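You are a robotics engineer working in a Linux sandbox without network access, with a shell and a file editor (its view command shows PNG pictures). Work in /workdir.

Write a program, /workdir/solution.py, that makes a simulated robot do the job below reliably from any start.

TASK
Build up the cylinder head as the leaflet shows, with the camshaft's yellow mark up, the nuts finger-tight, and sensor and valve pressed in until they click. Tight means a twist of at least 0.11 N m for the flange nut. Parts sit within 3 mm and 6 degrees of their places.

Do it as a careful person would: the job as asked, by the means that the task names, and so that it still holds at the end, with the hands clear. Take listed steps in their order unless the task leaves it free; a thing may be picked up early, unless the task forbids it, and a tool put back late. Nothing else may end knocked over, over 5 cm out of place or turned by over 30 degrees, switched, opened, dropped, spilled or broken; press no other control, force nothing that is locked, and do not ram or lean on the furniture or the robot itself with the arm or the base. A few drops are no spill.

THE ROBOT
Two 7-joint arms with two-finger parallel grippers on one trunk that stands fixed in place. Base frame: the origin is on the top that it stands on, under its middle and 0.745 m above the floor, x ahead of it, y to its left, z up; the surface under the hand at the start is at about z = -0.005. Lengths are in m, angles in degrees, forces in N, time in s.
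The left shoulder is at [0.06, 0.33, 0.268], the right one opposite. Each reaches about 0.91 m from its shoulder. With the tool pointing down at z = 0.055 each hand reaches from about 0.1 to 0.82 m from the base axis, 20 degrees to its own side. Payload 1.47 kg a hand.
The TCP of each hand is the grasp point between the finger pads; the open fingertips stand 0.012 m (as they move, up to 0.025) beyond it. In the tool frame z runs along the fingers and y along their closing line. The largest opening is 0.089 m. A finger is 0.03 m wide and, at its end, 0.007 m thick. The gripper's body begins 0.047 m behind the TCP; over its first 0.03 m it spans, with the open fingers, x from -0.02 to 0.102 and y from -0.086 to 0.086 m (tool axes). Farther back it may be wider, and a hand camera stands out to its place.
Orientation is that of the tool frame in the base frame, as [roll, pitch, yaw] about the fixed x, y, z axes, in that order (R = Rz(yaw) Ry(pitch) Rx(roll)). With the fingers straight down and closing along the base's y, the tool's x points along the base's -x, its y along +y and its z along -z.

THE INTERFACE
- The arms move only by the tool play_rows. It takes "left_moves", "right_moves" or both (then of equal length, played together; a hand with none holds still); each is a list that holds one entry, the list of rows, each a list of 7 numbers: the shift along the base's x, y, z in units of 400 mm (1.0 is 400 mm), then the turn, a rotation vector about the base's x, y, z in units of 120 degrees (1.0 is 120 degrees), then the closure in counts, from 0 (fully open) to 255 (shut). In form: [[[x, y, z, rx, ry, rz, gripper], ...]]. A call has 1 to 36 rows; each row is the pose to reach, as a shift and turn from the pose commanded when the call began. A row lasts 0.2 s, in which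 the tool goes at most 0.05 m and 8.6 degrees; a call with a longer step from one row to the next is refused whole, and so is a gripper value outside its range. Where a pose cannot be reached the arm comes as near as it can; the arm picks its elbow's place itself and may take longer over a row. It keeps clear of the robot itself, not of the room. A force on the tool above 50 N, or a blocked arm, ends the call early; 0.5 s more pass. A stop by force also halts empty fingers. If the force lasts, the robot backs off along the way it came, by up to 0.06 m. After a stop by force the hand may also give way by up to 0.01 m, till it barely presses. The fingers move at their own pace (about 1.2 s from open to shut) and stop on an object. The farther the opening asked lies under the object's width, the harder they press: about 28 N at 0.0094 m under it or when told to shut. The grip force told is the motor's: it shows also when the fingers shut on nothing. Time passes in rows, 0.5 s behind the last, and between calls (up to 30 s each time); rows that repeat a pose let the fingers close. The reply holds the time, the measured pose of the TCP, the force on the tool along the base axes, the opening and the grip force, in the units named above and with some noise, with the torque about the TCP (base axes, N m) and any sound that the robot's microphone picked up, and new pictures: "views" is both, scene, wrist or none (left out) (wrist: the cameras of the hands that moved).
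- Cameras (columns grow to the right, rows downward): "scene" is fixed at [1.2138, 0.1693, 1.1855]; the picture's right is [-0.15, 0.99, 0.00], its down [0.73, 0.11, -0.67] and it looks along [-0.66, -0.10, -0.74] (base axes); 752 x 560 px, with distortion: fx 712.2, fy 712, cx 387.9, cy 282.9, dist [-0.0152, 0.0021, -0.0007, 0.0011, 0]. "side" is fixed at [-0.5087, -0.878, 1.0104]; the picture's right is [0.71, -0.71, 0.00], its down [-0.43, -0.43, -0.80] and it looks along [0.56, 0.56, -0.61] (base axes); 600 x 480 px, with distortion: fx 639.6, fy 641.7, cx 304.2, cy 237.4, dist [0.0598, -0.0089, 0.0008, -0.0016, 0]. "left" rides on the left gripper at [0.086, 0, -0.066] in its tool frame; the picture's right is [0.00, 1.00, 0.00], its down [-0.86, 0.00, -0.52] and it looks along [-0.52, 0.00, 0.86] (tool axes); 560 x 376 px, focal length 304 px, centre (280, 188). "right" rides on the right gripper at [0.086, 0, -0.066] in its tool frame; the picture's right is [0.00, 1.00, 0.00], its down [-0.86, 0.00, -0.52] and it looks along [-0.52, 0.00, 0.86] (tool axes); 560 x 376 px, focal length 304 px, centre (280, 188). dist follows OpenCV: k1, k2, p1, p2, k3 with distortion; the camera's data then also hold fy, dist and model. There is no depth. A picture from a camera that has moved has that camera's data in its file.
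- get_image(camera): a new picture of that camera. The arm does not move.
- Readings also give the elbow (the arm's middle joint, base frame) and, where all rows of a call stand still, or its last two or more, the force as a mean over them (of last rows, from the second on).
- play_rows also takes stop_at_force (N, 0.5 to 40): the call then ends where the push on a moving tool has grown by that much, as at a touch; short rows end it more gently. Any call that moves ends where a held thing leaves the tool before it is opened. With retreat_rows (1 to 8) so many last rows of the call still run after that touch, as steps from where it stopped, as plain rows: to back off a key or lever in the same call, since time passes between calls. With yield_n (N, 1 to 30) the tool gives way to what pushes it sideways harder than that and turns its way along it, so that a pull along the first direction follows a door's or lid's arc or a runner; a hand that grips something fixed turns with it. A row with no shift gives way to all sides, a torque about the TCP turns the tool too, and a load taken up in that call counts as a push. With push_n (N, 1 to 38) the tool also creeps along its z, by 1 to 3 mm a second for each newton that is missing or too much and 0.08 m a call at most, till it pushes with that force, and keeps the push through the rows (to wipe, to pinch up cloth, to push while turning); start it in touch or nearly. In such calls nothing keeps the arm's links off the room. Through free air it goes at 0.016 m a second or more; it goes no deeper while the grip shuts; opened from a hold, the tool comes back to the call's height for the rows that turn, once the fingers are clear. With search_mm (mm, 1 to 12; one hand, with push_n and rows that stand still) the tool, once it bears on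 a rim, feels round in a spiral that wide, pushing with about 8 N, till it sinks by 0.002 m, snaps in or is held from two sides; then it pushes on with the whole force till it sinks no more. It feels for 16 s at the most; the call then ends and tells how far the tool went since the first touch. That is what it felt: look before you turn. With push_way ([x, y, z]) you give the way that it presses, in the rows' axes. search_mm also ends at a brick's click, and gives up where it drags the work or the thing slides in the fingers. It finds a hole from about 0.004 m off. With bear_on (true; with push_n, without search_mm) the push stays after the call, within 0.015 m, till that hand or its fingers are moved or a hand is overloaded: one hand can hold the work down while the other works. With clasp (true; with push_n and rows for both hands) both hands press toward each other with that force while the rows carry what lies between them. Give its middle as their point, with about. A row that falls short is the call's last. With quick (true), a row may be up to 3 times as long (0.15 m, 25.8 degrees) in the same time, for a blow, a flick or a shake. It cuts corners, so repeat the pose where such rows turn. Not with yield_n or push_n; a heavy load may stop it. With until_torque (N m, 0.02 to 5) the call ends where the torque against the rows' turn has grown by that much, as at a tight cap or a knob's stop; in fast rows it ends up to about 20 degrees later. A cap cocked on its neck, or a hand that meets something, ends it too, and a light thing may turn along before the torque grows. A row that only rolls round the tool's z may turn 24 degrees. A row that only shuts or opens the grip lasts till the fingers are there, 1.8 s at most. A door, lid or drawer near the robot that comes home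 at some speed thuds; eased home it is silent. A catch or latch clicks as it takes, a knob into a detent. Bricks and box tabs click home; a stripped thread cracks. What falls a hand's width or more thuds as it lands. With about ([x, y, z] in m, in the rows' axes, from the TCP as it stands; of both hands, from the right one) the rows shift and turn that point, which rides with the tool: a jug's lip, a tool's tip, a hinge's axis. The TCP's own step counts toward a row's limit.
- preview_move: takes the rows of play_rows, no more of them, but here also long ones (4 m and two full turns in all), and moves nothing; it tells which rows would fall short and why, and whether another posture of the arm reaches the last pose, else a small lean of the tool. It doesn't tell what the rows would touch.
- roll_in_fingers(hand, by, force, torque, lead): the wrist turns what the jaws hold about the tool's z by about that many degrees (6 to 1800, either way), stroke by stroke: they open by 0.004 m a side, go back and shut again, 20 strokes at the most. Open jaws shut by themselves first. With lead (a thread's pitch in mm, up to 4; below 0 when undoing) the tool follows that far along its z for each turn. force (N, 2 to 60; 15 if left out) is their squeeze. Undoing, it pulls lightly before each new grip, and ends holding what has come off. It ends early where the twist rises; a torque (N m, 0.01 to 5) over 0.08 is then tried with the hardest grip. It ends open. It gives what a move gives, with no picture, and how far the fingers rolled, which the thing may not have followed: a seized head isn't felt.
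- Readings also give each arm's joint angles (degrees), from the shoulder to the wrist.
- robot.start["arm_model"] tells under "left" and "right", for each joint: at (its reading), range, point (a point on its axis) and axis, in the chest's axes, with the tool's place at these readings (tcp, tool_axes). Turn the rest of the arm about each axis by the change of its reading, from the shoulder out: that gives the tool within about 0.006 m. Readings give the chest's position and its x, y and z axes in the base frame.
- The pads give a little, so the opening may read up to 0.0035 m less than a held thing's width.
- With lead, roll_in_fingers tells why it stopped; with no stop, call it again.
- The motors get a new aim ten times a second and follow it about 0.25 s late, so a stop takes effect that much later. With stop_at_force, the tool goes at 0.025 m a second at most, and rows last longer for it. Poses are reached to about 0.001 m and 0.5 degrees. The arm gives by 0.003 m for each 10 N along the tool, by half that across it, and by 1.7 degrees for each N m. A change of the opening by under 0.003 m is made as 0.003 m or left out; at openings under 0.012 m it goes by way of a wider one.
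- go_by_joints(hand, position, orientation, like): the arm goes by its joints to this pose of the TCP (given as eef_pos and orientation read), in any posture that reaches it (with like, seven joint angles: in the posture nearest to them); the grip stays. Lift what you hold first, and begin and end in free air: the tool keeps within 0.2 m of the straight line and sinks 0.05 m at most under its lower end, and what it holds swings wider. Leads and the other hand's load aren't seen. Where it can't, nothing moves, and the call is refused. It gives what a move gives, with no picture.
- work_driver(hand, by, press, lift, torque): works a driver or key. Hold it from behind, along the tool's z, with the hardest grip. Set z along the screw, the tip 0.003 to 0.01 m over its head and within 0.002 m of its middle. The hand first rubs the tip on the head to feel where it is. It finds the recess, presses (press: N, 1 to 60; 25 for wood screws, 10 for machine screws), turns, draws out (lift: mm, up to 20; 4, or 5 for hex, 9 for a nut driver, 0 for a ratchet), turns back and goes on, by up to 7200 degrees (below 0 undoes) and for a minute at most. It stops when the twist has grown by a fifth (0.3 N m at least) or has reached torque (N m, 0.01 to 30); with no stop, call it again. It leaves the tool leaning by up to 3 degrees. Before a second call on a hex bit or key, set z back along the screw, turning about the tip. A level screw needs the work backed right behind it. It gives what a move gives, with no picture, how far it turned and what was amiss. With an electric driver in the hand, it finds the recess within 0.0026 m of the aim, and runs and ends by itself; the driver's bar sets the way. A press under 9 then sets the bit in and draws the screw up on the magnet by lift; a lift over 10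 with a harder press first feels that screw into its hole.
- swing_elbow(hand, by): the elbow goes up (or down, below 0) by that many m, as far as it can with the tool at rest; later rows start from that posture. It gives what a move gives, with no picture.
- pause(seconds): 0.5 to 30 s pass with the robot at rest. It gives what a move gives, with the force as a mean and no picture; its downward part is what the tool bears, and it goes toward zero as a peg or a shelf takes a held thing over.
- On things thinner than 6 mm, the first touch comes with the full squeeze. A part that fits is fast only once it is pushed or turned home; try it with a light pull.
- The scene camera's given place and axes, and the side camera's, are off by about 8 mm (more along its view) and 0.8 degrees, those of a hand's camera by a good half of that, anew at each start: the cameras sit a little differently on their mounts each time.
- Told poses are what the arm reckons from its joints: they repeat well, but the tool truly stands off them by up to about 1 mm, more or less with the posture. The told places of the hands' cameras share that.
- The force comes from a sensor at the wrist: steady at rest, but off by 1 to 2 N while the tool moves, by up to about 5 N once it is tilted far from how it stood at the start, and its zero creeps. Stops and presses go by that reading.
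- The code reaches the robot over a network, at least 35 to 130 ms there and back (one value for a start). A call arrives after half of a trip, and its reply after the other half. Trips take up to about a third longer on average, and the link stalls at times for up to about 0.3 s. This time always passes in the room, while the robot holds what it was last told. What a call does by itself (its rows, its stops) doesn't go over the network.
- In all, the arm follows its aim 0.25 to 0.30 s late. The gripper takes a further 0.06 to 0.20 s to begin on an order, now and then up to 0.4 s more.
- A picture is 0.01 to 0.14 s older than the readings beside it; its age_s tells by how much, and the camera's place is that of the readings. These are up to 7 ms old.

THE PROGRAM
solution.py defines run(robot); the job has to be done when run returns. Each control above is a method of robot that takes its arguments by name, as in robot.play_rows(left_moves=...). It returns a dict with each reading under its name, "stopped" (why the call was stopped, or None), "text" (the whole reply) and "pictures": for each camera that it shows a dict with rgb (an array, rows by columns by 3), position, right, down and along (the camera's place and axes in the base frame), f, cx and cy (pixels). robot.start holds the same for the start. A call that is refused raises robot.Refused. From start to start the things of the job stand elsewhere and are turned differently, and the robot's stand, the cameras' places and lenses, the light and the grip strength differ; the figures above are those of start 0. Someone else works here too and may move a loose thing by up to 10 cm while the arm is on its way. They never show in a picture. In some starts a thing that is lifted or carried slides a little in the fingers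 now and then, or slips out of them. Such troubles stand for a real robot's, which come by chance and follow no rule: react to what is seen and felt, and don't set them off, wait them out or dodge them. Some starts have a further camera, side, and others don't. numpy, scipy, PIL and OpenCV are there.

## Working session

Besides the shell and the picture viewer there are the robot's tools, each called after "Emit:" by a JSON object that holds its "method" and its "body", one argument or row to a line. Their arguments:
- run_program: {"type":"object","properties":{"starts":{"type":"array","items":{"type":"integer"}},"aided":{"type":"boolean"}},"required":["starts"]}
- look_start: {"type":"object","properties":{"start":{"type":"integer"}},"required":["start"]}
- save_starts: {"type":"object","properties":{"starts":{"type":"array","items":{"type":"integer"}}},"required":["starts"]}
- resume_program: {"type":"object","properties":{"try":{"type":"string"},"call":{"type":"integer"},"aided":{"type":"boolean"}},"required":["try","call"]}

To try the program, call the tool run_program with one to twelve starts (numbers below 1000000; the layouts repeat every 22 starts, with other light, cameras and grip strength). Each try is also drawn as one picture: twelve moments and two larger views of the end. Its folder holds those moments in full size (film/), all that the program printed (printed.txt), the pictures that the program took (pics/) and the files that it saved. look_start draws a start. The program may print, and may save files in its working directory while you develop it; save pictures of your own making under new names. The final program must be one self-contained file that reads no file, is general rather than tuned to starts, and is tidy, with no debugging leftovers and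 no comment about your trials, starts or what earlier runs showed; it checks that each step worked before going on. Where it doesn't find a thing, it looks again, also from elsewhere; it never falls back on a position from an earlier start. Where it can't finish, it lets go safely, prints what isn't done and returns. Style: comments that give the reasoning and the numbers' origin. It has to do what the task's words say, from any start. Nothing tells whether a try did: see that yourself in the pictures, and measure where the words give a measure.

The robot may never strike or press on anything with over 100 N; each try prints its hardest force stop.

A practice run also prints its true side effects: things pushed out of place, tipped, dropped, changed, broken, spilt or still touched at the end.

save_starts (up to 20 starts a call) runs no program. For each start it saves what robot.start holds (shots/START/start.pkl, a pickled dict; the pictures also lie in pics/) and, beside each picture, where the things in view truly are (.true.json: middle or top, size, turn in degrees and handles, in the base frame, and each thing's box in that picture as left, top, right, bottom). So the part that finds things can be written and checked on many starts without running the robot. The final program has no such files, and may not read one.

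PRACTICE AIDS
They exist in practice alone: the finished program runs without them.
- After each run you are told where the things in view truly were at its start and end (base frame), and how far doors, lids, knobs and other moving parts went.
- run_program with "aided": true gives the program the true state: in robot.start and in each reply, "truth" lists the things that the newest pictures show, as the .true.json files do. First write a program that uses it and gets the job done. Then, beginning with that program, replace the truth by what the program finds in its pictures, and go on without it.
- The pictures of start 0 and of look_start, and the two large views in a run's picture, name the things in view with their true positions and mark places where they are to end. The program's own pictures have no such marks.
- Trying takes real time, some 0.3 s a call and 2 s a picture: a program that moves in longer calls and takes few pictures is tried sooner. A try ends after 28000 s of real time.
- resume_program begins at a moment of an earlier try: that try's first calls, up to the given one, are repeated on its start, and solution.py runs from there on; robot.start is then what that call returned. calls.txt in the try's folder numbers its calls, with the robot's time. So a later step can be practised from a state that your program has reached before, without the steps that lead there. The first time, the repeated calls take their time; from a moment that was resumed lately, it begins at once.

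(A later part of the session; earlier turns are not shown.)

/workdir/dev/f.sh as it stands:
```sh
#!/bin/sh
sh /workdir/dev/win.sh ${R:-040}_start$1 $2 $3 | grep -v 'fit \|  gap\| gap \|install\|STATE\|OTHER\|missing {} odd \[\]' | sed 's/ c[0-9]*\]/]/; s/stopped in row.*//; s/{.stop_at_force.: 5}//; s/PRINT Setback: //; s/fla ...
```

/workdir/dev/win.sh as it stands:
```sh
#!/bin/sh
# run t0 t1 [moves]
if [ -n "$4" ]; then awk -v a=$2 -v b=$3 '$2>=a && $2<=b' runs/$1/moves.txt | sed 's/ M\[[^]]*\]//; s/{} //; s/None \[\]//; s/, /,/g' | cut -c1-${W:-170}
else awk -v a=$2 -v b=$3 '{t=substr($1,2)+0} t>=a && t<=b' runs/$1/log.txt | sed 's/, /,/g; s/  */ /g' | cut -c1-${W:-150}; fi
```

Emit:
{"method": "run_program", "body": {
  "starts": [39,37,1,2,3,4,7,10,11,12],
  "aided": true
}}

```text
start 39: the program ran to its end; ended at 900 s after 467 calls; force stops 0; side effects: none; picture: runs/042_start39/film.png
truly, at the start (base frame, m): exhaust tappet middle [0.323, 0.364, 0.011], turned 175.0 degrees; inlet tappet middle [0.448, -0.057, 0.011], turned 0.0 degrees; inlet tappet middle [0.28, 0.412, 0.011], turned 9.0 degrees; exhaust tappet middle [0.317, 0.286, 0.011], turned 49.0 degrees; exhaust tappet middle [0.423, 0.439, 0.011], turned 123.0 degrees; inlet tappet middle [0.341, 0.541, 0.011], turned -25.0 degrees; inlet tappet middle [0.357, 0.425, 0.011], turned 147.0 degrees; exhaust tappet middle [0.15, 0.351, 0.011], turned 171.0 degrees; camshaft middle [0.202, 0.081, 0.037], turned -96.0 degrees; bearing cap middle [0.099, -0.2, 0.011], turned 167.0 degrees; bearing cap middle [0.227, -0.286, 0.011], turned 177.0 degrees; bearing cap middle [0.376, -0.2, 0.011], turned -109.0 degrees; flange nut middle [0.417, -0.45, 0.004], turned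 -118.0 degrees; flange nut middle [0.381, -0.258, 0.004], turned -155.0 degrees; flange nut middle [0.306, -0.233, 0.004], turned -61.0 degrees; flange nut middle [0.327, -0.5, 0.004], turned 94.0 degrees
truly, at the end (base frame, m): exhaust tappet middle [0.323, 0.364, 0.011], turned 175.0 degrees; inlet tappet middle [0.448, -0.057, 0.011], turned 0.0 degrees; inlet tappet middle [0.28, 0.412, 0.011], turned 9.0 degrees; exhaust tappet middle [0.317, 0.286, 0.011], turned 49.0 degrees; exhaust tappet middle [0.423, 0.439, 0.011], turned 123.0 degrees; inlet tappet middle [0.341, 0.541, 0.011], turned -25.0 degrees; inlet tappet middle [0.357, 0.425, 0.011], turned 147.0 degrees; exhaust tappet middle [0.503, 0.082, 0.011], turned 51.0 degrees; camshaft middle [0.231, 0.079, 0.018], turned -93.0 degrees; bearing cap middle [0.099, -0.2, 0.011], turned 167.0 degrees; bearing cap middle [0.227, -0.286, 0.011], turned 177.0 degrees; bearing cap middle [0.376, -0.2, 0.011], turned -109.0 degrees; flange nut middle [0.417, -0.45, 0.004], turned -118.0 degrees; flange nut middle [0.381, -0.258, 0.004], turned -155.0 degrees; flange nut middle [0.306, -0.233, 0.004], turned -61.0 degrees; flange nut middle [0.327, -0.5, 0.004], turned 94.0 degrees

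start 37: the program ran to its end; ended at 1063 s after 475 calls; force stops 0; side effects: none; picture: runs/042_start37/film.png
truly, at the start (base frame, m): exhaust tappet middle [0.543, 0.182, 0.009], turned -12.0 degrees; inlet tappet middle [0.3, 0.17, 0.009], turned 160.0 degrees; inlet tappet middle [0.448, 0.138, 0.009], turned -141.0 degrees; exhaust tappet middle [0.204, 0.43, 0.009], turned 71.0 degrees; exhaust tappet middle [0.176, 0.282, 0.009], turned 168.0 degrees; inlet tappet middle [0.256, 0.321, 0.009], turned -115.0 degrees; inlet tappet middle [0.552, 0.367, 0.009], turned -77.0 degrees; exhaust tappet middle [0.234, 0.212, 0.009], turned -154.0 degrees; camshaft middle [0.135, -0.069, 0.016], turned -76.0 degrees; bearing cap middle [0.151, -0.383, 0.009], turned -123.0 degrees; bearing cap middle [0.33, -0.524, 0.009], turned -137.0 degrees; bearing cap middle [0.407, -0.296, 0.009], turned -138.0 degrees; flange nut middle [0.418, -0.355, 0.002], turned 4.0 degrees; flange nut middle [0.333, -0.27, 0.002], turned -64.0 degrees; flange nut middle [0.243, -0.435, 0.002], turned 13.0 degrees; flange nut middle [0.375, -0.422, 0.002], turned -161.0 degrees
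truly, at the end (base frame, m): exhaust tappet middle [0.543, 0.182, 0.009], turned -12.0 degrees; inlet tappet middle [0.3, 0.17, 0.009], turned 160.0 degrees; inlet tappet middle [0.448, 0.138, 0.009], turned -141.0 degrees; exhaust tappet middle [0.204, 0.43, 0.009], turned 71.0 degrees; exhaust tappet middle [0.176, 0.282, 0.009], turned 168.0 degrees; inlet tappet middle [0.256, 0.321, 0.009], turned -115.0 degrees; inlet tappet middle [0.552, 0.367, 0.009], turned -77.0 degrees; exhaust tappet middle [0.234, 0.212, 0.009], turned -154.0 degrees; camshaft middle [0.135, -0.069, 0.016], turned -76.0 degrees; bearing cap middle [0.146, -0.378, 0.009], turned -121.0 degrees; bearing cap middle [0.33, -0.524, 0.009], turned -137.0 degrees; bearing cap middle [0.407, -0.296, 0.009], turned -138.0 degrees; flange nut middle [0.418, -0.355, 0.002], turned 4.0 degrees; flange nut middle [0.333, -0.27, 0.002], turned -64.0 degrees; flange nut middle [0.243, -0.435, 0.002], turned 13.0 degrees; flange nut middle [0.375, -0.422, 0.002], turned -161.0 degrees

start 1: the program ran to its end; ended at 713 s after 324 calls; force stops 0; side effects: none; picture: runs/042_start1/film.png
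truly, at the start (base frame, m): exhaust tappet middle [0.526, -0.007, 0.005], turned -27.0 degrees; inlet tappet middle [0.388, 0.398, 0.005], turned -88.0 degrees; inlet tappet middle [0.637, 0.174, 0.005], turned 163.0 degrees; exhaust tappet middle [0.401, 0.553, 0.005], turned -21.0 degrees; exhaust tappet middle [0.585, 0.325, 0.005], turned 105.0 degrees; inlet tappet middle [0.356, 0.615, 0.005], turned 144.0 degrees; inlet tappet middle [0.271, 0.369, 0.005], turned -42.0 degrees; exhaust tappet middle [0.393, 0.501, 0.005], turned 104.0 degrees; camshaft middle [0.14, 0.092, 0.012], turned -94.0 degrees; bearing cap middle [0.24, -0.167, 0.005], turned -109.0 degrees; bearing cap middle [0.156, -0.225, 0.005], turned -153.0 degrees; bearing cap middle [0.379, -0.223, 0.005], turned -160.0 degrees; flange nut middle [0.263, -0.382, -0.002], turned -67.0 degrees; flange nut middle [0.398, -0.32, -0.002], turned 157.0 degrees; flange nut middle [0.023, -0.231, -0.002], turned 62.0 degrees; flange nut middle [0.26, 0.104, -0.002], turned -41.0 degrees
truly, at the end (base frame, m): exhaust tappet middle [0.526, -0.007, 0.005], turned -27.0 degrees; inlet tappet middle [0.388, 0.398, 0.005], turned -88.0 degrees; inlet tappet middle [0.637, 0.174, 0.005], turned 163.0 degrees; exhaust tappet middle [0.401, 0.553, 0.005], turned -21.0 degrees; exhaust tappet middle [0.585, 0.325, 0.005], turned 105.0 degrees; inlet tappet middle [0.356, 0.615, 0.005], turned 144.0 degrees; inlet tappet middle [0.271, 0.369, 0.005], turned -42.0 degrees; exhaust tappet middle [0.393, 0.501, 0.005], turned 104.0 degrees; camshaft middle [0.14, 0.092, 0.012], turned -94.0 degrees; bearing cap middle [0.24, -0.167, 0.005], turned -109.0 degrees; bearing cap middle [0.156, -0.225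, 0.005], turned -153.0 degrees; bearing cap middle [0.379, -0.223, 0.005], turned -160.0 degrees; flange nut middle [0.263, -0.382, -0.002], turned -67.0 degrees; flange nut middle [0.398, -0.32, -0.002], turned 157.0 degrees; flange nut middle [0.549, 0.121, -0.002], turned -72.0 degrees; flange nut middle [0.26, 0.104, -0.002], turned -41.0 degrees

start 2: the program ran to its end; ended at 909 s after 476 calls; force stops 0; side effects: none; picture: runs/042_start2/film.png
truly, at the start (base frame, m): exhaust tappet middle [0.287, 0.274, 0.005], turned -43.0 degrees; inlet tappet middle [0.543, 0.318, 0.005], turned 33.0 degrees; inlet tappet middle [0.417, 0.49, 0.005], turned -31.0 degrees; exhaust tappet middle [0.316, 0.093, 0.005], turned 89.0 degrees; exhaust tappet middle [0.34, 0.585, 0.005], turned 145.0 degrees; inlet tappet middle [0.311, 0.344, 0.005], turned -153.0 degrees; inlet tappet middle [0.102, 0.505, 0.005], turned -49.0 degrees; exhaust tappet middle [0.542, 0.48, 0.005], turned 169.0 degrees; camshaft middle [0.136, -0.015, 0.013], turned 79.0 degrees; bearing cap middle [0.396, -0.235, 0.005], turned 101.0 degrees; bearing cap middle [0.366, -0.122, 0.005], turned -63.0 degrees; bearing cap middle [0.424, -0.341, 0.005], turned -107.0 degrees; flange nut middle [0.261, -0.275, -0.002], turned -96.0 degrees; flange nut middle [0.229, -0.028, -0.002], turned 108.0 degrees; flange nut middle [0.563, -0.02, -0.002], turned 127.0 degrees; flange nut middle [0.179, -0.047, -0.002], turned -70.0 degrees
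truly, at the end (base frame, m): exhaust tappet middle [0.287, 0.274, 0.005], turned -43.0 degrees; inlet tappet middle [0.543, 0.318, 0.005], turned 33.0 degrees; inlet tappet middle [0.417, 0.49, 0.005], turned -31.0 degrees; exhaust tappet middle [0.316, 0.093, 0.005], turned 89.0 degrees; exhaust tappet middle [0.34, 0.585, 0.005], turned 145.0 degrees; inlet tappet middle [0.311, 0.344, 0.005], turned -153.0 degrees; inlet tappet middle [0.102, 0.505, 0.005], turned -49.0 degrees; exhaust tappet middle [0.542, 0.48, 0.005], turned 169.0 degrees; camshaft middle [0.408, 0.11, 0.133], turned -90.0 degrees; bearing cap middle [0.396, -0.235, 0.005], turned 101.0 degrees; bearing cap middle [0.366, -0.122, 0.005], turned -63.0 degrees; bearing cap middle [0.424, -0.341, 0.005], turned -107.0 degrees; flange nut middle [0.261, -0.275, -0.002], turned -96.0 degrees; flange nut middle [0.229, -0.028, -0.002], turned 108.0 degrees; flange nut middle [0.563, -0.02, -0.002], turned 127.0 degrees; flange nut middle [0.212, -0.053, -0.002], turned -70.0 degrees

start 3: the program ran to its end; ended at 898 s after 495 calls; force stops 0; side effects: none; picture: runs/042_start3/film.png
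truly, at the start (base frame, m): exhaust tappet middle [0.332, 0.46, 0.008], turned 111.0 degrees; inlet tappet middle [0.434, 0.089, 0.008], turned 177.0 degrees; inlet tappet middle [0.55, 0.368, 0.008], turned -46.0 degrees; exhaust tappet middle [0.147, 0.163, 0.008], turned 32.0 degrees; exhaust tappet middle [0.567, 0.236, 0.008], turned -116.0 degrees; inlet tappet middle [0.509, 0.16, 0.008], turned 80.0 degrees; inlet tappet middle [0.073, 0.246, 0.008], turned 109.0 degrees; exhaust tappet middle [0.354, 0.389, 0.008], turned -59.0 degrees; camshaft middle [0.242, 0.055, 0.034], turned -94.0 degrees; bearing cap middle [0.362, -0.311, 0.008], turned 71.0 degrees; bearing cap middle [0.334, -0.462, 0.008], turned -12.0 degrees; bearing cap middle [0.155, -0.259, 0.008], turned 62.0 degrees; flange nut middle [0.085, -0.155, 0.001], turned 10.0 degrees; flange nut middle [0.237, -0.424, 0.001], turned -54.0 degrees; flange nut middle [0.231, -0.231, 0.001], turned 177.0 degrees; flange nut middle [0.302, -0.253, 0.001], turned -108.0 degrees
truly, at the end (base frame, m): exhaust tappet middle [0.332, 0.46, 0.008], turned 111.0 degrees; inlet tappet middle [0.434, 0.089, 0.008], turned 177.0 degrees; inlet tappet middle [0.55, 0.368, 0.008], turned -46.0 degrees; exhaust tappet middle [0.147, 0.163, 0.008], turned 32.0 degrees; exhaust tappet middle [0.567, 0.236, 0.008], turned -116.0 degrees; inlet tappet middle [0.509, 0.16, 0.008], turned 80.0 degrees; inlet tappet middle [0.51, -0.04, 0.008], turned -101.0 degrees; exhaust tappet middle [0.354, 0.389, 0.008], turned -59.0 degrees; camshaft middle [0.344, 0.044, 0.135], turned -92.0 degrees; bearing cap middle [0.362, -0.311, 0.008], turned 71.0 degrees; bearing cap middle [0.334, -0.462, 0.008], turned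 -12.0 degrees; bearing cap middle [0.155, -0.259, 0.008], turned 62.0 degrees; flange nut middle [0.085, -0.155, 0.001], turned 10.0 degrees; flange nut middle [0.237, -0.424, 0.001], turned -54.0 degrees; flange nut middle [0.231, -0.231, 0.001], turned 177.0 degrees; flange nut middle [0.302, -0.253, 0.001], turned -108.0 degrees

start 4: the program ran to its end; ended at 657 s after 350 calls; force stops 0; side effects: none; picture: runs/042_start4/film.png
truly, at the start (base frame, m): exhaust tappet middle [0.443, 0.486, 0.01], turned -101.0 degrees; inlet tappet middle [0.281, 0.142, 0.01], turned 2.0 degrees; inlet tappet middle [0.184, 0.388, 0.01], turned -166.0 degrees; exhaust tappet middle [0.342, 0.438, 0.01], turned -62.0 degrees; exhaust tappet middle [0.26, 0.47, 0.01], turned -146.0 degrees; inlet tappet middle [0.551, 0.205, 0.01], turned -151.0 degrees; inlet tappet middle [0.51, 0.304, 0.01], turned -61.0 degrees; exhaust tappet middle [0.387, 0.387, 0.01], turned 160.0 degrees; camshaft middle [0.205, 0.082, 0.037], turned -90.0 degrees; bearing cap middle [0.512, 0.055, 0.01], turned 11.0 degrees; bearing cap middle [0.353, -0.18, 0.01], turned -16.0 degrees; bearing cap middle [0.231, -0.355, 0.01], turned -74.0 degrees; flange nut middle [0.338, -0.367, 0.003], turned 109.0 degrees; flange nut middle [0.156, -0.161, 0.003], turned -81.0 degrees; flange nut middle [0.433, -0.214, 0.003], turned 35.0 degrees; flange nut middle [0.498, -0.213, 0.003], turned 160.0 degrees
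truly, at the end (base frame, m): exhaust tappet middle [0.443, 0.486, 0.01], turned -101.0 degrees; inlet tappet middle [0.281, 0.139, 0.01], turned 2.0 degrees; inlet tappet middle [0.184, 0.388, 0.01], turned -166.0 degrees; exhaust tappet middle [0.342, 0.438, 0.01], turned -62.0 degrees; exhaust tappet middle [0.26, 0.47, 0.01], turned -146.0 degrees; inlet tappet middle [0.551, 0.205, 0.01], turned -151.0 degrees; inlet tappet middle [0.51, 0.304, 0.01], turned -61.0 degrees; exhaust tappet middle [0.387, 0.387, 0.01], turned 160.0 degrees; camshaft middle [0.271, 0.04, 0.029], turned -96.0 degrees; bearing cap middle [0.512, 0.055, 0.01], turned 11.0 degrees; bearing cap middle [0.353, -0.18, 0.01], turned -16.0 degrees; bearing cap middle [0.231, -0.355, 0.01], turned -74.0 degrees; flange nut middle [0.338, -0.367, 0.003], turned 109.0 degrees; flange nut middle [0.156, -0.161, 0.003], turned -81.0 degrees; flange nut middle [0.433, -0.214, 0.003], turned 35.0 degrees; flange nut middle [0.498, -0.213, 0.003], turned 160.0 degrees

start 7: the program ran to its end; ended at 1071 s after 558 calls; force stops 0; side effects: none; picture: runs/042_start7/film.png
truly, at the start (base frame, m): exhaust tappet middle [0.331, 0.164, 0.007], turned -78.0 degrees; inlet tappet middle [0.56, 0.316, 0.007], turned -39.0 degrees; inlet tappet middle [0.242, 0.366, 0.007], turned 150.0 degrees; exhaust tappet middle [0.498, 0.169, 0.007], turned -121.0 degrees; exhaust tappet middle [0.301, 0.414, 0.007], turned 25.0 degrees; inlet tappet middle [0.493, 0.035, 0.007], turned -15.0 degrees; inlet tappet middle [0.126, 0.216, 0.007], turned 61.0 degrees; exhaust tappet middle [0.548, 0.182, 0.007], turned 10.0 degrees; camshaft middle [0.232, -0.029, 0.034], turned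 -93.0 degrees; bearing cap middle [0.52, -0.036, 0.007], turned -69.0 degrees; bearing cap middle [0.45, -0.292, 0.007], turned -163.0 degrees; bearing cap middle [0.485, -0.554, 0.007], turned -3.0 degrees; flange nut middle [0.317, -0.293, 0.0], turned -20.0 degrees; flange nut middle [0.286, -0.341, 0.0], turned -161.0 degrees; flange nut middle [0.394, -0.481, 0.0], turned 143.0 degrees; flange nut middle [0.388, -0.297, 0.0], turned 119.0 degrees
truly, at the end (base frame, m): exhaust tappet middle [0.331, 0.164, 0.007], turned -78.0 degrees; inlet tappet middle [0.56, 0.316, 0.007], turned -39.0 degrees; inlet tappet middle [0.242, 0.366, 0.007], turned 150.0 degrees; exhaust tappet middle [0.498, 0.169, 0.007], turned -121.0 degrees; exhaust tappet middle [0.301, 0.414, 0.007], turned 25.0 degrees; inlet tappet middle [0.493, 0.035, 0.007], turned -15.0 degrees; inlet tappet middle [0.126, 0.216, 0.007], turned 61.0 degrees; exhaust tappet middle [0.548, 0.182, 0.007], turned 10.0 degrees; camshaft middle [0.341, -0.445, 0.014], turned 33.0 degrees; bearing cap middle [0.52, -0.036, 0.007], turned -69.0 degrees; bearing cap middle [0.45, -0.292, 0.007], turned -163.0 degrees; bearing cap middle [0.485, -0.554, 0.007], turned -3.0 degrees; flange nut middle [0.302, -0.313, 0.0], turned -19.0 degrees; flange nut middle [0.286, -0.341, 0.0], turned -161.0 degrees; flange nut middle [0.394, -0.481, 0.0], turned 143.0 degrees; flange nut middle [0.388, -0.297, 0.0], turned 119.0 degrees

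start 10: the program ran to its end; ended at 1414 s after 714 calls; force stops 0; side effects: none; picture: runs/042_start10/film.png
truly, at the start (base frame, m): exhaust tappet middle [0.295, 0.627, 0.007], turned -23.0 degrees; inlet tappet middle [0.342, 0.419, 0.007], turned -39.0 degrees; inlet tappet middle [0.498, 0.227, 0.007], turned -167.0 degrees; exhaust tappet middle [0.606, 0.192, 0.007], turned -35.0 degrees; exhaust tappet middle [0.654, 0.469, 0.007], turned 23.0 degrees; inlet tappet middle [0.394, 0.629, 0.007], turned -144.0 degrees; inlet tappet middle [0.199, 0.534, 0.007], turned -77.0 degrees; exhaust tappet middle [0.542, 0.545, 0.007], turned -64.0 degrees; camshaft middle [0.211, 0.176, 0.014], turned -101.0 degrees; bearing cap middle [0.284, -0.292, 0.007], turned -111.0 degrees; bearing cap middle [0.541, 0.136, 0.007], turned -59.0 degrees; bearing cap middle [0.383, -0.082, 0.007], turned 170.0 degrees; flange nut middle [0.314, -0.161, 0.0], turned 149.0 degrees; flange nut middle [0.305, -0.05, 0.0], turned -174.0 degrees; flange nut middle [0.536, 0.031, 0.0], turned -3.0 degrees; flange nut middle [0.121, -0.024, 0.0], turned -173.0 degrees
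truly, at the end (base frame, m): exhaust tappet middle [0.295, 0.627, 0.007], turned -23.0 degrees; inlet tappet middle [0.342, 0.419, 0.007], turned -39.0 degrees; inlet tappet middle [0.498, 0.227, 0.007], turned -167.0 degrees; exhaust tappet middle [0.606, 0.192, 0.007], turned -35.0 degrees; exhaust tappet middle [0.654, 0.469, 0.007], turned 23.0 degrees; inlet tappet middle [0.394, 0.629, 0.007], turned -144.0 degrees; inlet tappet middle [0.199, 0.534, 0.007], turned -77.0 degrees; exhaust tappet middle [0.542, 0.545, 0.007], turned -64.0 degrees; camshaft middle [0.184, -0.034, 0.014], turned -60.0 degrees; bearing cap middle [0.284, -0.292, 0.007], turned -111.0 degrees; bearing cap middle [0.541, 0.136, 0.007], turned -59.0 degrees; bearing cap middle [0.383, -0.082, 0.007], turned 170.0 degrees; flange nut middle [0.314, -0.161, 0.0], turned 149.0 degrees; flange nut middle [0.305, -0.05, 0.0], turned -174.0 degrees; flange nut middle [0.536, 0.031, 0.0], turned -3.0 degrees; flange nut middle [0.121, -0.024, 0.0], turned -173.0 degrees

start 11: the program ran to its end; ended at 1566 s after 826 calls; force stops 0; side effects: none; picture: runs/042_start11/film.png
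truly, at the start (base frame, m): exhaust tappet middle [0.566, 0.224, 0.011], turned 1.0 degrees; inlet tappet middle [0.216, 0.263, 0.011], turned 71.0 degrees; inlet tappet middle [0.326, 0.264, 0.011], turned 24.0 degrees; exhaust tappet middle [0.562, 0.016, 0.011], turned -19.0 degrees; exhaust tappet middle [0.452, 0.341, 0.011], turned -43.0 degrees; inlet tappet middle [0.531, 0.087, 0.011], turned 14.0 degrees; inlet tappet middle [0.347, 0.082, 0.011], turned -104.0 degrees; exhaust tappet middle [0.268, 0.051, 0.011], turned 107.0 degrees; camshaft middle [0.158, 0.041, 0.018], turned -80.0 degrees; bearing cap middle [0.453, -0.539, 0.011], turned -3.0 degrees; bearing cap middle [0.102, -0.239, 0.011], turned -132.0 degrees; bearing cap middle [0.204, -0.315, 0.011], turned 97.0 degrees; flange nut middle [0.524, -0.159, 0.004], turned -104.0 degrees; flange nut middle [0.51, -0.349, 0.004], turned 97.0 degrees; flange nut middle [0.348, -0.421, 0.004], turned -141.0 degrees; flange nut middle [0.357, -0.36, 0.004], turned 155.0 degrees
truly, at the end (base frame, m): exhaust tappet middle [0.566, 0.224, 0.011], turned 1.0 degrees; inlet tappet middle [0.216, 0.263, 0.011], turned 71.0 degrees; inlet tappet middle [0.326, 0.264, 0.011], turned 24.0 degrees; exhaust tappet middle [0.562, 0.016, 0.011], turned -19.0 degrees; exhaust tappet middle [0.452, 0.341, 0.011], turned -43.0 degrees; inlet tappet middle [0.531, 0.087, 0.011], turned 14.0 degrees; inlet tappet middle [0.347, 0.082, 0.011], turned -104.0 degrees; exhaust tappet middle [0.268, 0.051, 0.011], turned 107.0 degrees; camshaft middle [0.221, -0.064, 0.044], turned -88.0 degrees; bearing cap middle [0.453, -0.539, 0.011], turned -3.0 degrees; bearing cap middle [0.132, -0.148, 0.011], turned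 -133.0 degrees; bearing cap middle [0.204, -0.315, 0.011], turned 97.0 degrees; flange nut middle [0.524, -0.159, 0.004], turned -104.0 degrees; flange nut middle [0.51, -0.349, 0.004], turned 97.0 degrees; flange nut middle [0.348, -0.421, 0.004], turned -141.0 degrees; flange nut middle [0.357, -0.36, 0.004], turned 155.0 degrees

start 12: the program ran to its end; ended at 1099 s after 556 calls; force stops 2, the hardest at 62 N; side effects: none; picture: runs/042_start12/film.png
truly, at the start (base frame, m): exhaust tappet middle [0.367, 0.211, 0.008], turned 80.0 degrees; inlet tappet middle [0.382, 0.485, 0.008], turned -119.0 degrees; inlet tappet middle [0.572, -0.016, 0.008], turned 150.0 degrees; exhaust tappet middle [0.3, 0.224, 0.008], turned -34.0 degrees; exhaust tappet middle [0.258, 0.305, 0.008], turned -155.0 degrees; inlet tappet middle [0.581, 0.237, 0.008], turned 24.0 degrees; inlet tappet middle [0.23, 0.227, 0.008], turned -39.0 degrees; exhaust tappet middle [0.626, 0.14, 0.008], turned -130.0 degrees; camshaft middle [0.189, -0.116, 0.015], turned -88.0 degrees; bearing cap middle [0.497, -0.066, 0.008], turned -58.0 degrees; bearing cap middle [0.408, -0.335, 0.008], turned -91.0 degrees; bearing cap middle [0.309, -0.286, 0.008], turned 16.0 degrees; flange nut middle [0.485, -0.262, 0.001], turned -57.0 degrees; flange nut middle [0.328, -0.377, 0.001], turned 90.0 degrees; flange nut middle [0.45, -0.403, 0.001], turned 152.0 degrees; flange nut middle [0.256, -0.161, 0.001], turned -33.0 degrees
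truly, at the end (base frame, m): exhaust tappet middle [0.367, 0.211, 0.008], turned 80.0 degrees; inlet tappet middle [0.382, 0.485, 0.008], turned -119.0 degrees; inlet tappet middle [0.572, -0.016, 0.008], turned 150.0 degrees; exhaust tappet middle [0.3, 0.224, 0.008], turned -34.0 degrees; exhaust tappet middle [0.258, 0.305, 0.008], turned -155.0 degrees; inlet tappet middle [0.581, 0.237, 0.008], turned 24.0 degrees; inlet tappet middle [0.23, 0.227, 0.008], turned -39.0 degrees; exhaust tappet middle [0.626, 0.14, 0.008], turned -130.0 degrees; camshaft middle [0.41, 0.401, 0.015], turned -180.0 degrees; bearing cap middle [0.497, -0.066, 0.008], turned -58.0 degrees; bearing cap middle [0.408, -0.335, 0.008], turned -91.0 degrees; bearing cap middle [0.309, -0.286, 0.008], turned 16.0 degrees; flange nut middle [0.485, -0.262, 0.001], turned -57.0 degrees; flange nut middle [0.328, -0.377, 0.001], turned 90.0 degrees; flange nut middle [0.45, -0.403, 0.001], turned 152.0 degrees; flange nut middle [0.256, -0.161, 0.001], turned -33.0 degrees
```

```bash
cd /workdir && for s in 39 37 1 4 7; do echo "== $s"; R=042 sh dev/f.sh $s 200 2000 | grep -v "CHANGE\|play_rows" | cut -c1-105 | head -42; done
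```

```text
== 39
[204] INSPECT valve v034 4 [451.2,157.9,11.8] tilt 90 true share 0.54 moved [-0.6,-0.8,0.0] 0.7 deg 
[228] INSPECT sensor v038 4 [135.6,408.0,9.1] tilt 90 true share 0.59 moved [-1.2,-0.8,0.0] 0.6 deg 
[228] pick exhaust [149.6,351.5,11.4] left yaw 14 lean -32 w 25.7 open 37.7
[266] rec exhaust v042 tilt 0 true ([0.4,0.1,-0.4],0) share 0.65 moved [-0.1,-0.6,0.0] 0.0 deg 
[275] lay_down [521.6,68.0,29.7] yaw -46 lean -32
[304] INSPECT exhaust v044 4 [502.2,82.7,11.4] tilt 90 true ([0.8,-0.7,-0.4],90) share 0.53 moved [-7.8,2
[304] PRINT column part True
[304] pick sensor [135.6,408.0,9.1] left yaw 29 lean -40 w 28.3 open 40.3
[337] rec sensor v048 tilt 90 true share 0.57 moved [0.1,0.5,0.0] 0.2 deg 
[348] lay_down [550.4,5.4,29.3] yaw 89 lean -40
[381] INSPECT sensor v050 4 [547.3,1.1,9.1] tilt 90 true share 0.56 moved [-2.7,1.1,0.0] 2.4 deg 
[381] PRINT column part True
[403] pick camshaft [199.9,73.4,37.2] right yaw 84 lean 10 w 22.8 open 34.8
[425] rec camshaft v058 tilt 89 true share 0.65 moved [0.9,-0.2,1.2] 10.2 deg mark 7.5
[425] the camshaft lies otherwise than it seemed.
[454] pick camshaft [200.7,73.1,38.4] right yaw 84 lean -41 w 22.8 open 34.8
[476] rec camshaft v063 tilt 89 true share 0.62 moved [-0.1,-0.4,-0.8] 4.7 deg mark 2.8
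[487] lay_down [281.0,-409.9,35.9] yaw -151 lean -40
[496] INJECT way camshaft [215.5,60.5,228.7]
[497] injected drop.
[497] search [215.5,60.5,228.7]
[565] INSPECT camshaft v073 4 [230.8,72.0,15.0] tilt 88 true share 0.48 moved [-1.7,-0.1,-2.4] 10.9 deg m
[565] missing {} odd [('exhaust',[502.2,82.7,11.4],np.float64(0.0))]
[587] no camshaft can be gripped.
[672] PRINT camshaft False
[689] pick sensor [547.3,1.1,9.1] left yaw 66 lean 35 w 21.4 open 33.4
[699] rec sensor v105 tilt 90 true share 0.57 moved [0.6,-0.4,0.0] 0.2 deg 
[725] brought yaw -1 lean -55 off [1.3,0.2,6.0] J [31.0,22.0,-3.0,111.0,24.0,99.0,19.0]
[736] PRINT plug True
[751] pick valve [451.2,157.9,11.8] left yaw 26 lean 0 w 26.5 open 38.5
[764] rec valve v112 tilt 90 true share 0.66 moved [0.3,0.2,0.0] 0.2 deg 
[774] lay_down [553.6,-2.5,25.2] yaw -34 lean 0
[800] INSPECT valve v114 4 [551.6,3.5,11.8] tilt 90 true share 0.51 moved [1.6,3.5,0.0] 0.0 deg 
[800] pick valve [551.6,3.5,11.8] right yaw -34 lean 45 w 26.8 open 38.8
[823] rec valve v118 tilt 90 true share 0.59 moved [1.2,-0.3,0.0] 0.6 deg 
[845] brought yaw 14 lean -45 off [0.3,-0.6,14.4] J [33.0,16.0,4.0,113.0,15.0,94.0,18.0]
[891] PRINT plug True
[900] END cpu 214

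== 37
[201] INSPECT sensor v034 4 [436.9,28.9,6.7] tilt 90 true share 0.39 moved [-0.2,-0.4,0.0] 1.4 deg 
[224] INSPECT valve v038 4 [438.6,350.5,9.4] tilt 90 true share 0.51 moved [-0.1,-0.5,0.0] 0.7 deg 
[224] pick cap [151.0,-383.6,9.0] right yaw -33 lean -40 w 18.0 open 30.0
[251] rec cap v042 tilt 0 true ([-0.1,0.8,0.0],0) share 0.74 moved [0.1,-0.2,0.0] 0.4 deg 
[263] what looked like a cap does not come up.
[263] search [151.1,-383.8,9.0]
[271] refused go_by_joints it found no way there; nothing from [38.0,-89.0,1.0,165.0,-18.0,96.0,65.0] to 
[273] refused go_by_joints it found no way there; nothing from [-15.0,-91.0,-6.0,165.0,-9.0,94.0,13.0] to
[274] refused go_by_joints it found no way there; nothing from [-42.0,-92.0,-9.0,166.0,-5.0,93.0,-13.0] t
[275] refused go_by_joints it found no way there; nothing from [-53.0,-93.0,-12.0,166.0,-4.0,92.0,-24.0] 
[275] refused go_by_joints it found no way there; nothing from [-53.0,-93.0,-12.0,166.0,-4.0,92.0,-24.0] 
[276] refused go_by_joints it found no way there; nothing from [-56.0,-93.0,-12.0,166.0,-4.0,92.0,-27.0] 
[276] refused go_by_joints it found no way there; nothing from [-56.0,-93.0,-12.0,166.0,-4.0,92.0,-27.0] 
[276] refused go_by_joints it found no way there; nothing from [-56.0,-93.0,-12.0,166.0,-4.0,92.0,-27.0] 
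[278] refused go_by_joints it found no way there; nothing from [-57.0,-92.0,-13.0,163.0,-3.0,93.0,-29.0] 
[278] refused go_by_joints it found no way there; nothing from [-57.0,-92.0,-13.0,163.0,-3.0,93.0,-29.0] 
[278] refused go_by_joints it found no way there; nothing from [-57.0,-92.0,-13.0,163.0,-3.0,93.0,-29.0] 
[281] refused go_by_joints it found no way there; nothing from [37.0,-82.0,1.0,155.0,-17.0,99.0,64.0] to 
[282] refused go_by_joints it found no way there; nothing from [-15.0,-88.0,-6.0,160.0,-9.0,95.0,13.0] to
[284] refused go_by_joints it found no way there; nothing from [-41.0,-91.0,-10.0,163.0,-5.0,94.0,-13.0] 
[285] refused go_by_joints it found no way there; nothing from [-53.0,-92.0,-12.0,164.0,-4.0,93.0,-25.0] 
[285] refused go_by_joints it found no way there; nothing from [-53.0,-92.0,-12.0,164.0,-4.0,93.0,-25.0] 
[286] refused go_by_joints it found no way there; nothing from [-56.0,-92.0,-13.0,165.0,-4.0,92.0,-27.0] 
[340] INSPECT cap v049 6 [150.1,-381.5,9.0] tilt 0 true ([-0.1,0.5,0.0],0) share 0.64 moved [0.1,0.2,0.0]
[340] pick cap [150.1,-381.5,9.0] right yaw -34 lean -40 w 18.0 open 30.0
[365] rec cap v055 tilt 0 true ([0.3,1.0,0.0],0) share 0.77 moved [-0.4,-0.5,0.0] 0.0 deg 
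[377] what looked like a cap does not come up.
[377] search [149.7,-382.0,9.0]
[384] refused go_by_joints it found no way there; nothing from [40.0,-89.0,2.0,165.0,-18.0,97.0,66.0] to 
[387] refused go_by_joints it found no way there; nothing from [-14.0,-92.0,-6.0,165.0,-9.0,95.0,14.0] to
[388] refused go_by_joints it found no way there; nothing from [-41.0,-92.0,-9.0,166.0,-5.0,93.0,-13.0] t
[389] refused go_by_joints it found no way there; nothing from [-53.0,-93.0,-12.0,166.0,-4.0,93.0,-25.0] 
[389] refused go_by_joints it found no way there; nothing from [-53.0,-93.0,-12.0,166.0,-4.0,93.0,-25.0] 
[390] refused go_by_joints it found no way there; nothing from [-56.0,-93.0,-12.0,166.0,-3.0,93.0,-28.0] 
[390] refused go_by_joints it found no way there; nothing from [-56.0,-93.0,-12.0,166.0,-3.0,93.0,-28.0] 
[390] refused go_by_joints it found no way there; nothing from [-56.0,-93.0,-12.0,166.0,-3.0,93.0,-28.0] 
[391] refused go_by_joints it found no way there; nothing from [-57.0,-92.0,-13.0,163.0,-3.0,93.0,-29.0] 
[391] refused go_by_joints it found no way there; nothing from [-57.0,-92.0,-13.0,163.0,-3.0,93.0,-29.0] 
[391] refused go_by_joints it found no way there; nothing from [-57.0,-92.0,-13.0,163.0,-3.0,93.0,-29.0] 
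[394] refused go_by_joints it found no way there; nothing from [40.0,-82.0,1.0,155.0,-18.0,100.0,66.0] to
[396] refused go_by_joints it found no way there; nothing from [-14.0,-88.0,-6.0,160.0,-9.0,96.0,13.0] to
[398] refused go_by_joints it found no way there; nothing from [-41.0,-91.0,-10.0,163.0,-5.0,94.0,-13.0] 
== 1
[242] rec nut v038 tilt 0 true ([0.3,0.3,-0.0],0) share 0.65 moved [0.3,0.9,0.0] 16.8 deg 
[253] lay_down [563.2,106.9,20.8] yaw -45 lean -8
[284] INSPECT nut v040 4 [549.5,120.4,-2.0] tilt 0 true ([-0.5,0.6,-0.0],0) share 0.64 moved [-0.5,0.4,0.
[284] PRINT column part True
[303] pick camshaft [138.7,84.4,9.9] right yaw 85 lean 6 w 31.0 open 38.0
[322] rec camshaft v048 tilt 88 true share 0.59 moved [0.9,-1.0,0.4] 2.1 deg mark -4.3
[329] something is in the way of the hand.
[355] no camshaft can be gripped.
[557] PRINT camshaft False
[589] pick sensor [467.5,280.3,2.7] left yaw -157 lean 35 w 21.4 open 28.4
[596] rec sensor v081 tilt 90 true share 0.59 moved [-0.3,-0.1,0.0] 0.0 deg 
[621] brought yaw -6 lean -55 off [0.0,-0.3,13.5] J [23.0,27.0,-2.0,102.0,13.0,104.0,11.0]
[636] PRINT plug True
[651] pick valve [322.6,462.5,5.4] left yaw -88 lean 45 w 26.8 open 38.8
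[658] rec valve v088 tilt 90 true share 0.58 moved [0.3,-0.7,0.0] 0.2 deg 
[686] brought yaw -21 lean -45 off [0.2,-0.6,13.6] J [40.0,35.0,3.0,85.0,14.0,103.0,20.0]
[702] PRINT plug True
[713] END cpu 210

== 4
[204] pick camshaft [204.9,73.5,35.7] left yaw 89 lean 1 w 31.0 open 43.0
[215] rec camshaft v038 tilt 90 true share 0.74 moved [0.2,-0.8,0.4] 0.5 deg mark -0.6
[232] INJECT way camshaft [280.3,65.3,249.9]
[234] injected drop.
[234] search [280.3,65.3,249.9]
[295] INSPECT camshaft v048 4 [269.8,31.7,28.0] tilt 84 true share 0.58 moved [0.6,-0.1,2.2] 84.9 deg mar
[295] missing {} odd [('camshaft',[269.8,31.7,28.0],np.float64(0.1))]
[317] pick camshaft [269.8,31.7,28.0] left yaw 84 lean 41 w 22.8 open 34.8
[325] rec camshaft v056 tilt 84 true share 0.65 moved [0.1,0.0,-0.1] 0.5 deg mark -71.1
[332] something is in the way of the hand.
[353] no camshaft can be gripped.
[450] PRINT camshaft False
[469] pick sensor [202.3,462.7,8.2] left yaw 146 lean 45 w 21.4 open 33.4
[480] rec sensor v085 tilt 90 true share 0.66 moved [-0.1,-0.2,0.0] 0.4 deg 
[506] brought yaw -16 lean -45 off [0.7,-0.7,13.4] J [29.0,19.0,-5.0,108.0,7.0,98.0,6.0]
[523] PRINT plug True
[540] pick valve [258.9,329.2,10.9] left yaw 20 lean -20 w 26.5 open 38.5
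[553] rec valve v092 tilt 90 true share 0.71 moved [-0.2,0.7,0.0] 0.1 deg 
[563] lay_down [351.2,566.8,28.1] yaw 80 lean -20
[589] INSPECT valve v094 4 [356.8,559.1,10.9] tilt 90 true share 0.66 moved [6.8,-0.9,0.0] 0.1 deg 
[589] pick valve [356.8,559.1,10.9] left yaw 80 lean 35 w 26.8 open 38.8
[601] rec valve v098 tilt 90 true share 0.69 moved [-0.1,0.5,0.0] 0.4 deg 
[629] brought yaw -1 lean -55 off [0.3,-0.2,14.4] J [34.0,37.0,-2.0,85.0,27.0,107.0,27.0]
[646] PRINT plug True
[657] END cpu 93

== 7
[210] pick camshaft [231.4,-37.1,33.2] right yaw 87 lean 0 w 22.8 open 34.8
[230] rec camshaft v042 tilt 90 true share 0.71 moved [0.3,-0.3,0.3] 0.2 deg mark 0.1
[242] lay_down [226.5,-560.0,29.6] yaw 180 lean 2
[257] INJECT way camshaft [306.8,-310.7,200.6]
[258] injected drop.
[258] search [306.8,-310.7,200.6]
[328] INSPECT camshaft v052 4 [323.1,-288.5,13.3] tilt 88 true share 0.58 moved [0.2,-0.1,-0.3] 147.7 deg
[328] missing {} odd [('camshaft',[323.1,-288.5,13.3],np.float64(0.0))]
[359] pick camshaft [323.1,-288.5,13.3] right yaw -37 lean -13 w 22.8 open 34.8
[376] rec camshaft v060 tilt 88 true share 0.66 moved [-0.8,0.4,0.1] 2.8 deg mark 151.3
[388] lay_down [316.9,-479.4,31.3] yaw 30 lean -13
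[420] INSPECT camshaft v062 4 [311.4,-480.9,14.2] tilt 88 true share 0.62 moved [1.4,-0.9,-0.3] 1.6 deg m
[420] pick camshaft [311.4,-480.9,14.2] left yaw -150 lean 41 w 22.8 open 29.8
[448] rec camshaft v066 tilt 88 true share 0.67 moved [-0.2,0.7,-0.1] 1.0 deg mark 149.2
[458] the camshaft has shifted in the fingers.
[458] lay_down [300.3,-469.3,30.6] yaw -150 lean 42
[493] INSPECT camshaft v068 4 [311.7,-482.4,14.2] tilt 88 true share 0.61 moved [0.7,-2.6,-0.4] 2.7 deg m
[526] pick camshaft [311.7,-482.4,14.2] left yaw 31 lean -41 w 22.8 open 29.8
[538] rec camshaft v076 tilt 88 true share 0.65 moved [-0.2,0.0,-0.8] 1.6 deg mark 148.0
[544] something is in the way of the hand.
[562] pick camshaft [311.4,-482.3,13.4] right yaw -149 lean 0 w 22.8 open 34.8
[580] rec camshaft v081 tilt 88 true share 0.61 moved [6.5,-9.6,-0.5] 41.8 deg mark -170.2
[580] the camshaft lies otherwise than it seemed.
[609] pick camshaft [317.9,-491.9,12.9] right yaw 29 lean 8 w 22.8 open 34.8
[627] rec camshaft v086 tilt 88 true share 0.57 moved [-0.6,-0.2,1.6] 14.3 deg mark 175.5
[638] lay_down [268.5,-440.9,31.5] yaw -150 lean 8
[672] INSPECT camshaft v088 4 [271.3,-443.3,14.0] tilt 88 true share 0.61 moved [1.3,-3.3,-0.4] 6.2 deg m
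[672] pick camshaft [271.3,-443.3,14.0] right yaw 30 lean -41 w 22.8 open 29.8
[684] rec camshaft v092 tilt 88 true share 0.60 moved [0.7,-0.1,0.5] 0.9 deg mark -175.4
[695] the fingers did not meet the camshaft as expected.
[695] search [272.0,-443.4,14.5]
[730] INSPECT camshaft v097 4 [269.7,-440.7,14.0] tilt 88 true share 0.57 moved [-0.3,-0.1,-0.8] 167.5 de
[730] missing {} odd [('camshaft',[269.7,-440.7,14.0],np.float64(0.0))]
[761] pick camshaft [269.7,-440.7,14.0] right yaw -150 lean 41 w 22.8 open 29.8
[776] rec camshaft v105 tilt 88 true share 0.64 moved [0.3,-0.2,0.0] 0.3 deg mark 179.0
[787] the fingers did not meet the camshaft as expected.
[787] search [270.0,-440.9,14.0]
[822] INSPECT camshaft v110 4 [268.0,-437.7,13.8] tilt 88 true share 0.58 moved [-0.3,-0.5,1.0] 165.7 deg
[822] missing {} odd [('camshaft',[268.0,-437.7,13.8],np.float64(0.0))]
[850] pick camshaft [268.0,-437.7,13.8] right yaw -150 lean 41 w 22.8 open 29.8
[866] rec camshaft v118 tilt 88 true share 0.64 moved [0.4,0.1,0.2] 1.3 deg mark -162.6
[872] something is in the way of the hand.
```

```bash
cd /workdir && for s in 37; do echo "== $s"; R=042 sh dev/f.sh $s 400 2000 | grep -v "CHANGE\|play_rows\|refused\|missing" | cut -c1-100 | head -32; done; for s in 10 11 12; do echo "== $s"; R=042 sh dev/f.sh $s 200 2000 | grep -v "CHANGE\|play_rows\|refused\|missing\|sensor\|valve\|search" | sed 's/tilt 8. true //; s/camshaft/c/' | cut -c1-100 | head -36; done
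```

```text
== 37
[475] INSPECT cap v062 6 [129.2,-330.2,7.5] tilt 105 true share 0.38 moved [-9.8,-0.9,-1.4] 104.7 de
[475] PRINT column part True
[504] no camshaft can be gripped.
[832] PRINT camshaft False
[878] pick sensor [436.9,28.9,6.7] left yaw 1 lean -20 w 52.6 open 64.6
[892] rec sensor v104 tilt 90 true share 0.37 moved [-0.6,-0.0,0.0] 2.6 deg 
[903] lay_down [524.1,-9.9,24.1] yaw -29 lean -20
[930] INSPECT sensor v106 4 [515.9,-1.5,6.7] tilt 90 true share 0.48 moved [5.9,-1.5,0.0] 4.6 deg 
[930] pick sensor [515.9,-1.5,6.7] left yaw -112 lean 35 w 21.4 open 33.4
[944] rec sensor v110 tilt 90 true share 0.49 moved [-0.3,-0.5,0.0] 0.5 deg 
[966] brought yaw 1 lean -55 off [0.3,-0.3,12.6] J [35.0,31.0,-3.0,96.0,28.0,102.0,26.0]
[985] PRINT plug True
[1000] pick valve [438.6,350.5,9.4] left yaw -65 lean 45 w 26.8 open 38.8
[1007] rec valve v117 tilt 90 true share 0.47 moved [0.1,0.2,0.0] 0.5 deg 
[1032] brought yaw -14 lean -45 off [0.7,-0.7,12.2] J [48.0,58.0,1.0,46.0,25.0,113.0,37.0]
[1050] PRINT plug True
[1063] END cpu 360

== 10
[204] pick c [209.4,167.9,13.3] right yaw 79 lean 0 w 31.0 open 43.0
[223] rec c v037 share 0.68 moved [0.0,-0.3,0.3] 0.5 deg mark -0.0
[249] INJECT way c [289.6,193.7,244.0]
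[251] injected drop.
[316] INSPECT c v047 4 [205.4,238.9,13.2] share 0.63 moved [-0.0,0.1,-0.2] 135.9 deg mark 130.3
[338] pick c [205.4,238.9,13.2] left yaw 72 lean 20 w 22.8 open 34.8
[349] rec c v055 share 0.72 moved [-0.3,-0.7,0.0] 1.9 deg mark 132.3
[360] lay_down [192.4,-34.0,28.6] yaw 120 lean 20
[397] INSPECT c v057 4 [191.4,-39.0,14.1] share 0.58 moved [1.1,1.6,0.1] 11.7 deg mark 144.0
[397] pick c [191.4,-39.0,14.1] left yaw -61 lean 40 w 22.8 open 29.8
[412] rec c v061 share 0.62 moved [-0.1,0.6,-0.4] 6.1 deg mark 137.9
[412] the c lies otherwise than it seemed.
[429] pick c [191.2,-38.5,13.7] left yaw -60 lean -41 w 22.8 open 29.8
[438] rec c v066 share 0.65 moved [0.1,-0.4,0.3] 0.8 deg mark 138.7
[445] something is in the way of the hand.
[463] pick c [191.3,-38.8,14.0] left yaw 120 lean 10 w 22.8 open 34.8
[471] rec c v071 share 0.68 moved [0.7,-0.4,-0.6] 1.1 deg mark 137.9
[482] lay_down [185.7,-37.7,29.2] yaw 120 lean -10
[508] INSPECT c v073 4 [189.8,-40.4,13.9] share 0.60 moved [-0.2,-0.4,-0.5] 3.5 deg mark 135.2
[508] pick c [189.8,-40.4,13.9] left yaw -60 lean 41 w 22.8 open 29.8
[523] rec c v077 share 0.64 moved [0.2,-0.2,0.7] 0.7 deg mark 135.9
[534] the c has shifted in the fingers.
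[534] lay_down [180.3,-51.7,32.1] yaw -60 lean 40
[561] INSPECT c v079 4 [190.1,-40.0,14.1] share 0.61 moved [-0.1,1.1,-1.5] 4.0 deg mark 139.3
[584] pick c [190.1,-40.0,14.1] left yaw -58 lean 41 w 22.8 open 29.8
[594] rec c v087 share 0.63 moved [0.0,-0.2,0.1] 0.6 deg mark 138.7
[606] the c has shifted in the fingers.
[606] lay_down [180.2,-50.8,31.5] yaw -58 lean 41
[632] INSPECT c v089 3 [180.6,-45.5,14.0] share 0.61 moved [-9.6,-5.7,-1.2] 35.2 deg mark 103.4
[656] pick c [180.6,-45.5,14.0] left yaw -55 lean 40 w 22.8 open 29.8
[665] rec c v096 share 0.64 moved [-0.2,0.3,-0.1] 1.0 deg mark 102.4
[678] lay_down [196.7,-31.6,31.8] yaw -57 lean -30
[714] INSPECT c v098 4 [189.0,-41.8,14.0] share 0.61 moved [-1.0,-1.8,-0.2] 4.3 deg mark 169.3
[714] pick c [189.0,-41.8,14.0] right yaw -58 lean 41 w 22.8 open 29.8
[738] rec c v102 share 0.63 moved [-0.1,0.3,-0.4] 0.4 deg mark 169.7
[744] something is in the way of the hand.
== 11
[242] INSPECT cap v038 4 [131.6,-146.9,11.1] tilt 0 true ([0.4,-1.1,-0.1],0) share 0.54 moved [-0.3,
[242] PRINT column part True
[275] pick c [159.0,33.5,17.8] left yaw -80 lean 1 w 31.0 open 43.0
[282] rec c v045 share 0.56 moved [-0.0,-0.0,0.4] 2.8 deg mark -1.9
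[313] INJECT way c [251.7,-66.9,289.1]
[314] injected drop.
[374] survey 
[509] no c was found.
[546] survey 
[686] no c was found.
[722] survey 
[859] no c was found.
[897] survey 
[1030] no c was found.
[1068] survey 
[1199] no c was found.
[1237] survey 
[1373] no c was found.
[1410] survey 
[1544] no c was found.
[1544] PRINT c False
[1566] END cpu 207

== 12
[207] rec c v038 share 0.58 moved [-0.4,0.1,-1.1] 12.3 deg mark -5.4
[214] something is in the way of the hand.
[231] pick c [188.6,-125.0,14.2] left yaw -88 lean 0 w 22.8 open 34.8
[239] rec c v043 share 0.65 moved [0.0,0.2,-0.3] 0.6 deg mark -4.8
[251] lay_down [394.0,400.0,30.5] yaw 180 lean 0
[272] INJECT way c [308.4,-202.4,231.9]
[274] injected drop.
[364] INSPECT c v053 6 [120.5,-226.3,14.6] share 0.59 moved [0.5,0.1,-0.3] 104.7 deg mark -97.2
[398] no c can be gripped.
[465] pick c [120.5,-226.3,14.6] left yaw 105 lean -8 w 22.8 open 34.8
[472] rec c v075 share 0.66 moved [0.2,-0.8,0.1] 2.1 deg mark -95.1
[484] the c has shifted in the fingers.
[484] lay_down [396.3,399.5,32.4] yaw 0 lean -8
[514] go_by_joints {} z 244.6 F [-1.0,-1.5,-7.2] stopped (left hand): the force on the tool passed i
[514] the arm did not get where it was sent.
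[514] lay_down [396.3,399.5,32.4] yaw 0 lean -8
[516] go_by_joints {} z 229.5 F [-0.8,-0.9,-6.9] stopped (left hand): the force on the tool passed i
[516] the arm did not get where it was sent.
[516] PRINT c False
[516] lay_down [396.3,399.5,32.4] yaw 0 lean -8
[549] INSPECT c v077 4 [391.7,401.1,14.3] share 0.26 moved [1.7,1.1,-1.0] 4.8 deg mark -90.7
[549] the c did not stay where it was laid.
[604] INSPECT c v085 4 [402.3,400.8,14.8] share 0.61 moved [0.4,-0.4,-0.4] 95.8 deg mark -96.8
[642] survey 
[842] lay_down [360.9,315.3,25.9] yaw 178 lean 68
[970] brought yaw -3 lean -45 off [0.3,-0.8,13.6] J [31.0,26.0,-2.0,99.0,20.0,96.0,22.0]
[987] PRINT plug True
[1048] brought yaw 12 lean -45 off [-0.1,-0.2,13.5] J [30.0,22.0,-1.0,104.0,12.0,98.0,14.0]
[1090] PRINT plug True
[1099] END cpu 229
```

```bash
cd /workdir && sh dev/win.sh 042_start1 300 356 | cut -c1-220; sh dev/win.sh 042_start37 250 264 | cut -c1-260; cat dev/show.py
```

```text
[303 c137] pick camshaft [138.7,84.4,9.9] right yaw 85 lean 6 w 31.0 open 38.0
[322 c146] recognise camshaft v048 tilt 88 true share 0.59 moved [0.9,-1.0,0.4] 2.1 deg mark -4.3
[328 c149] play_rows {'stop_at_force': 5} z 45.1 F [-0.2,-0.1,-0.3] stopped in row 13 (right hand): the force on the tool changed by as mu
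[329 c151] PRINT Setback: something is in the way of the hand.
[329 c151] install camshaft [373.1,67.2,132.0]
[355 c164] PRINT Setback: no camshaft can be gripped.
[355 c164] install camshaft [373.1,67.2,132.0]
[251 c111] recognise bearing cap v042 tilt 0 true ([-0.1,0.8,0.0],0) share 0.74 moved [0.1,-0.2,0.0] 0.4 deg 
[260 c118] play_rows {'stop_at_force': 18} z 42.8 F [0.2,-0.4,-0.5] stopped in row 6 (right hand): the force on the tool changed by as muc
[263 c121] PRINT Setback: what looked like a bearing cap does not come up.
[263 c121] search [151.1,-383.8,9.0]
# show.py RUN:view[:x,y,z(mm)[:half]] ...
exec(open('dev/drops.py').read()); ims=[]
for a in ARGS:
    run,n,*r=a.split(':'); run=run if '_' in run else '040_start'+run; st,cams=cams_of(run); v=load_view(f'runs/{run}/v{int(n):03d}.png',cams); im=v.rgb[:,:,::-1].copy()
    if r:
        u=v.project(np.array(eval(r[0]))/1e3); h=int(r[1]) if r[1:] else 70; im=cv2.resize(cv2.getRectSubPix(im,(2*h,2*h),tuple(map(float,u))),(280,280),interpolation=cv2.INTER_CUBIC); cv2.circle(im,(140,140),2,(0,0,255),-1)
    else: im=cv2.resize(im,(420,280),interpolation=cv2.INTER_AREA)
    cv2.putText(im,f'{run[9:]}:{n}',(3,14),0,.5,(0,255,255)); ims.append(im)
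rows=[[]]
for im in ims:
    if sum(i.shape[1] for i in rows[-1])+im.shape[1]>1270: rows.append([])
    rows[-1].append(im)
sheet([np.hstack(r) for r in rows],1)
```

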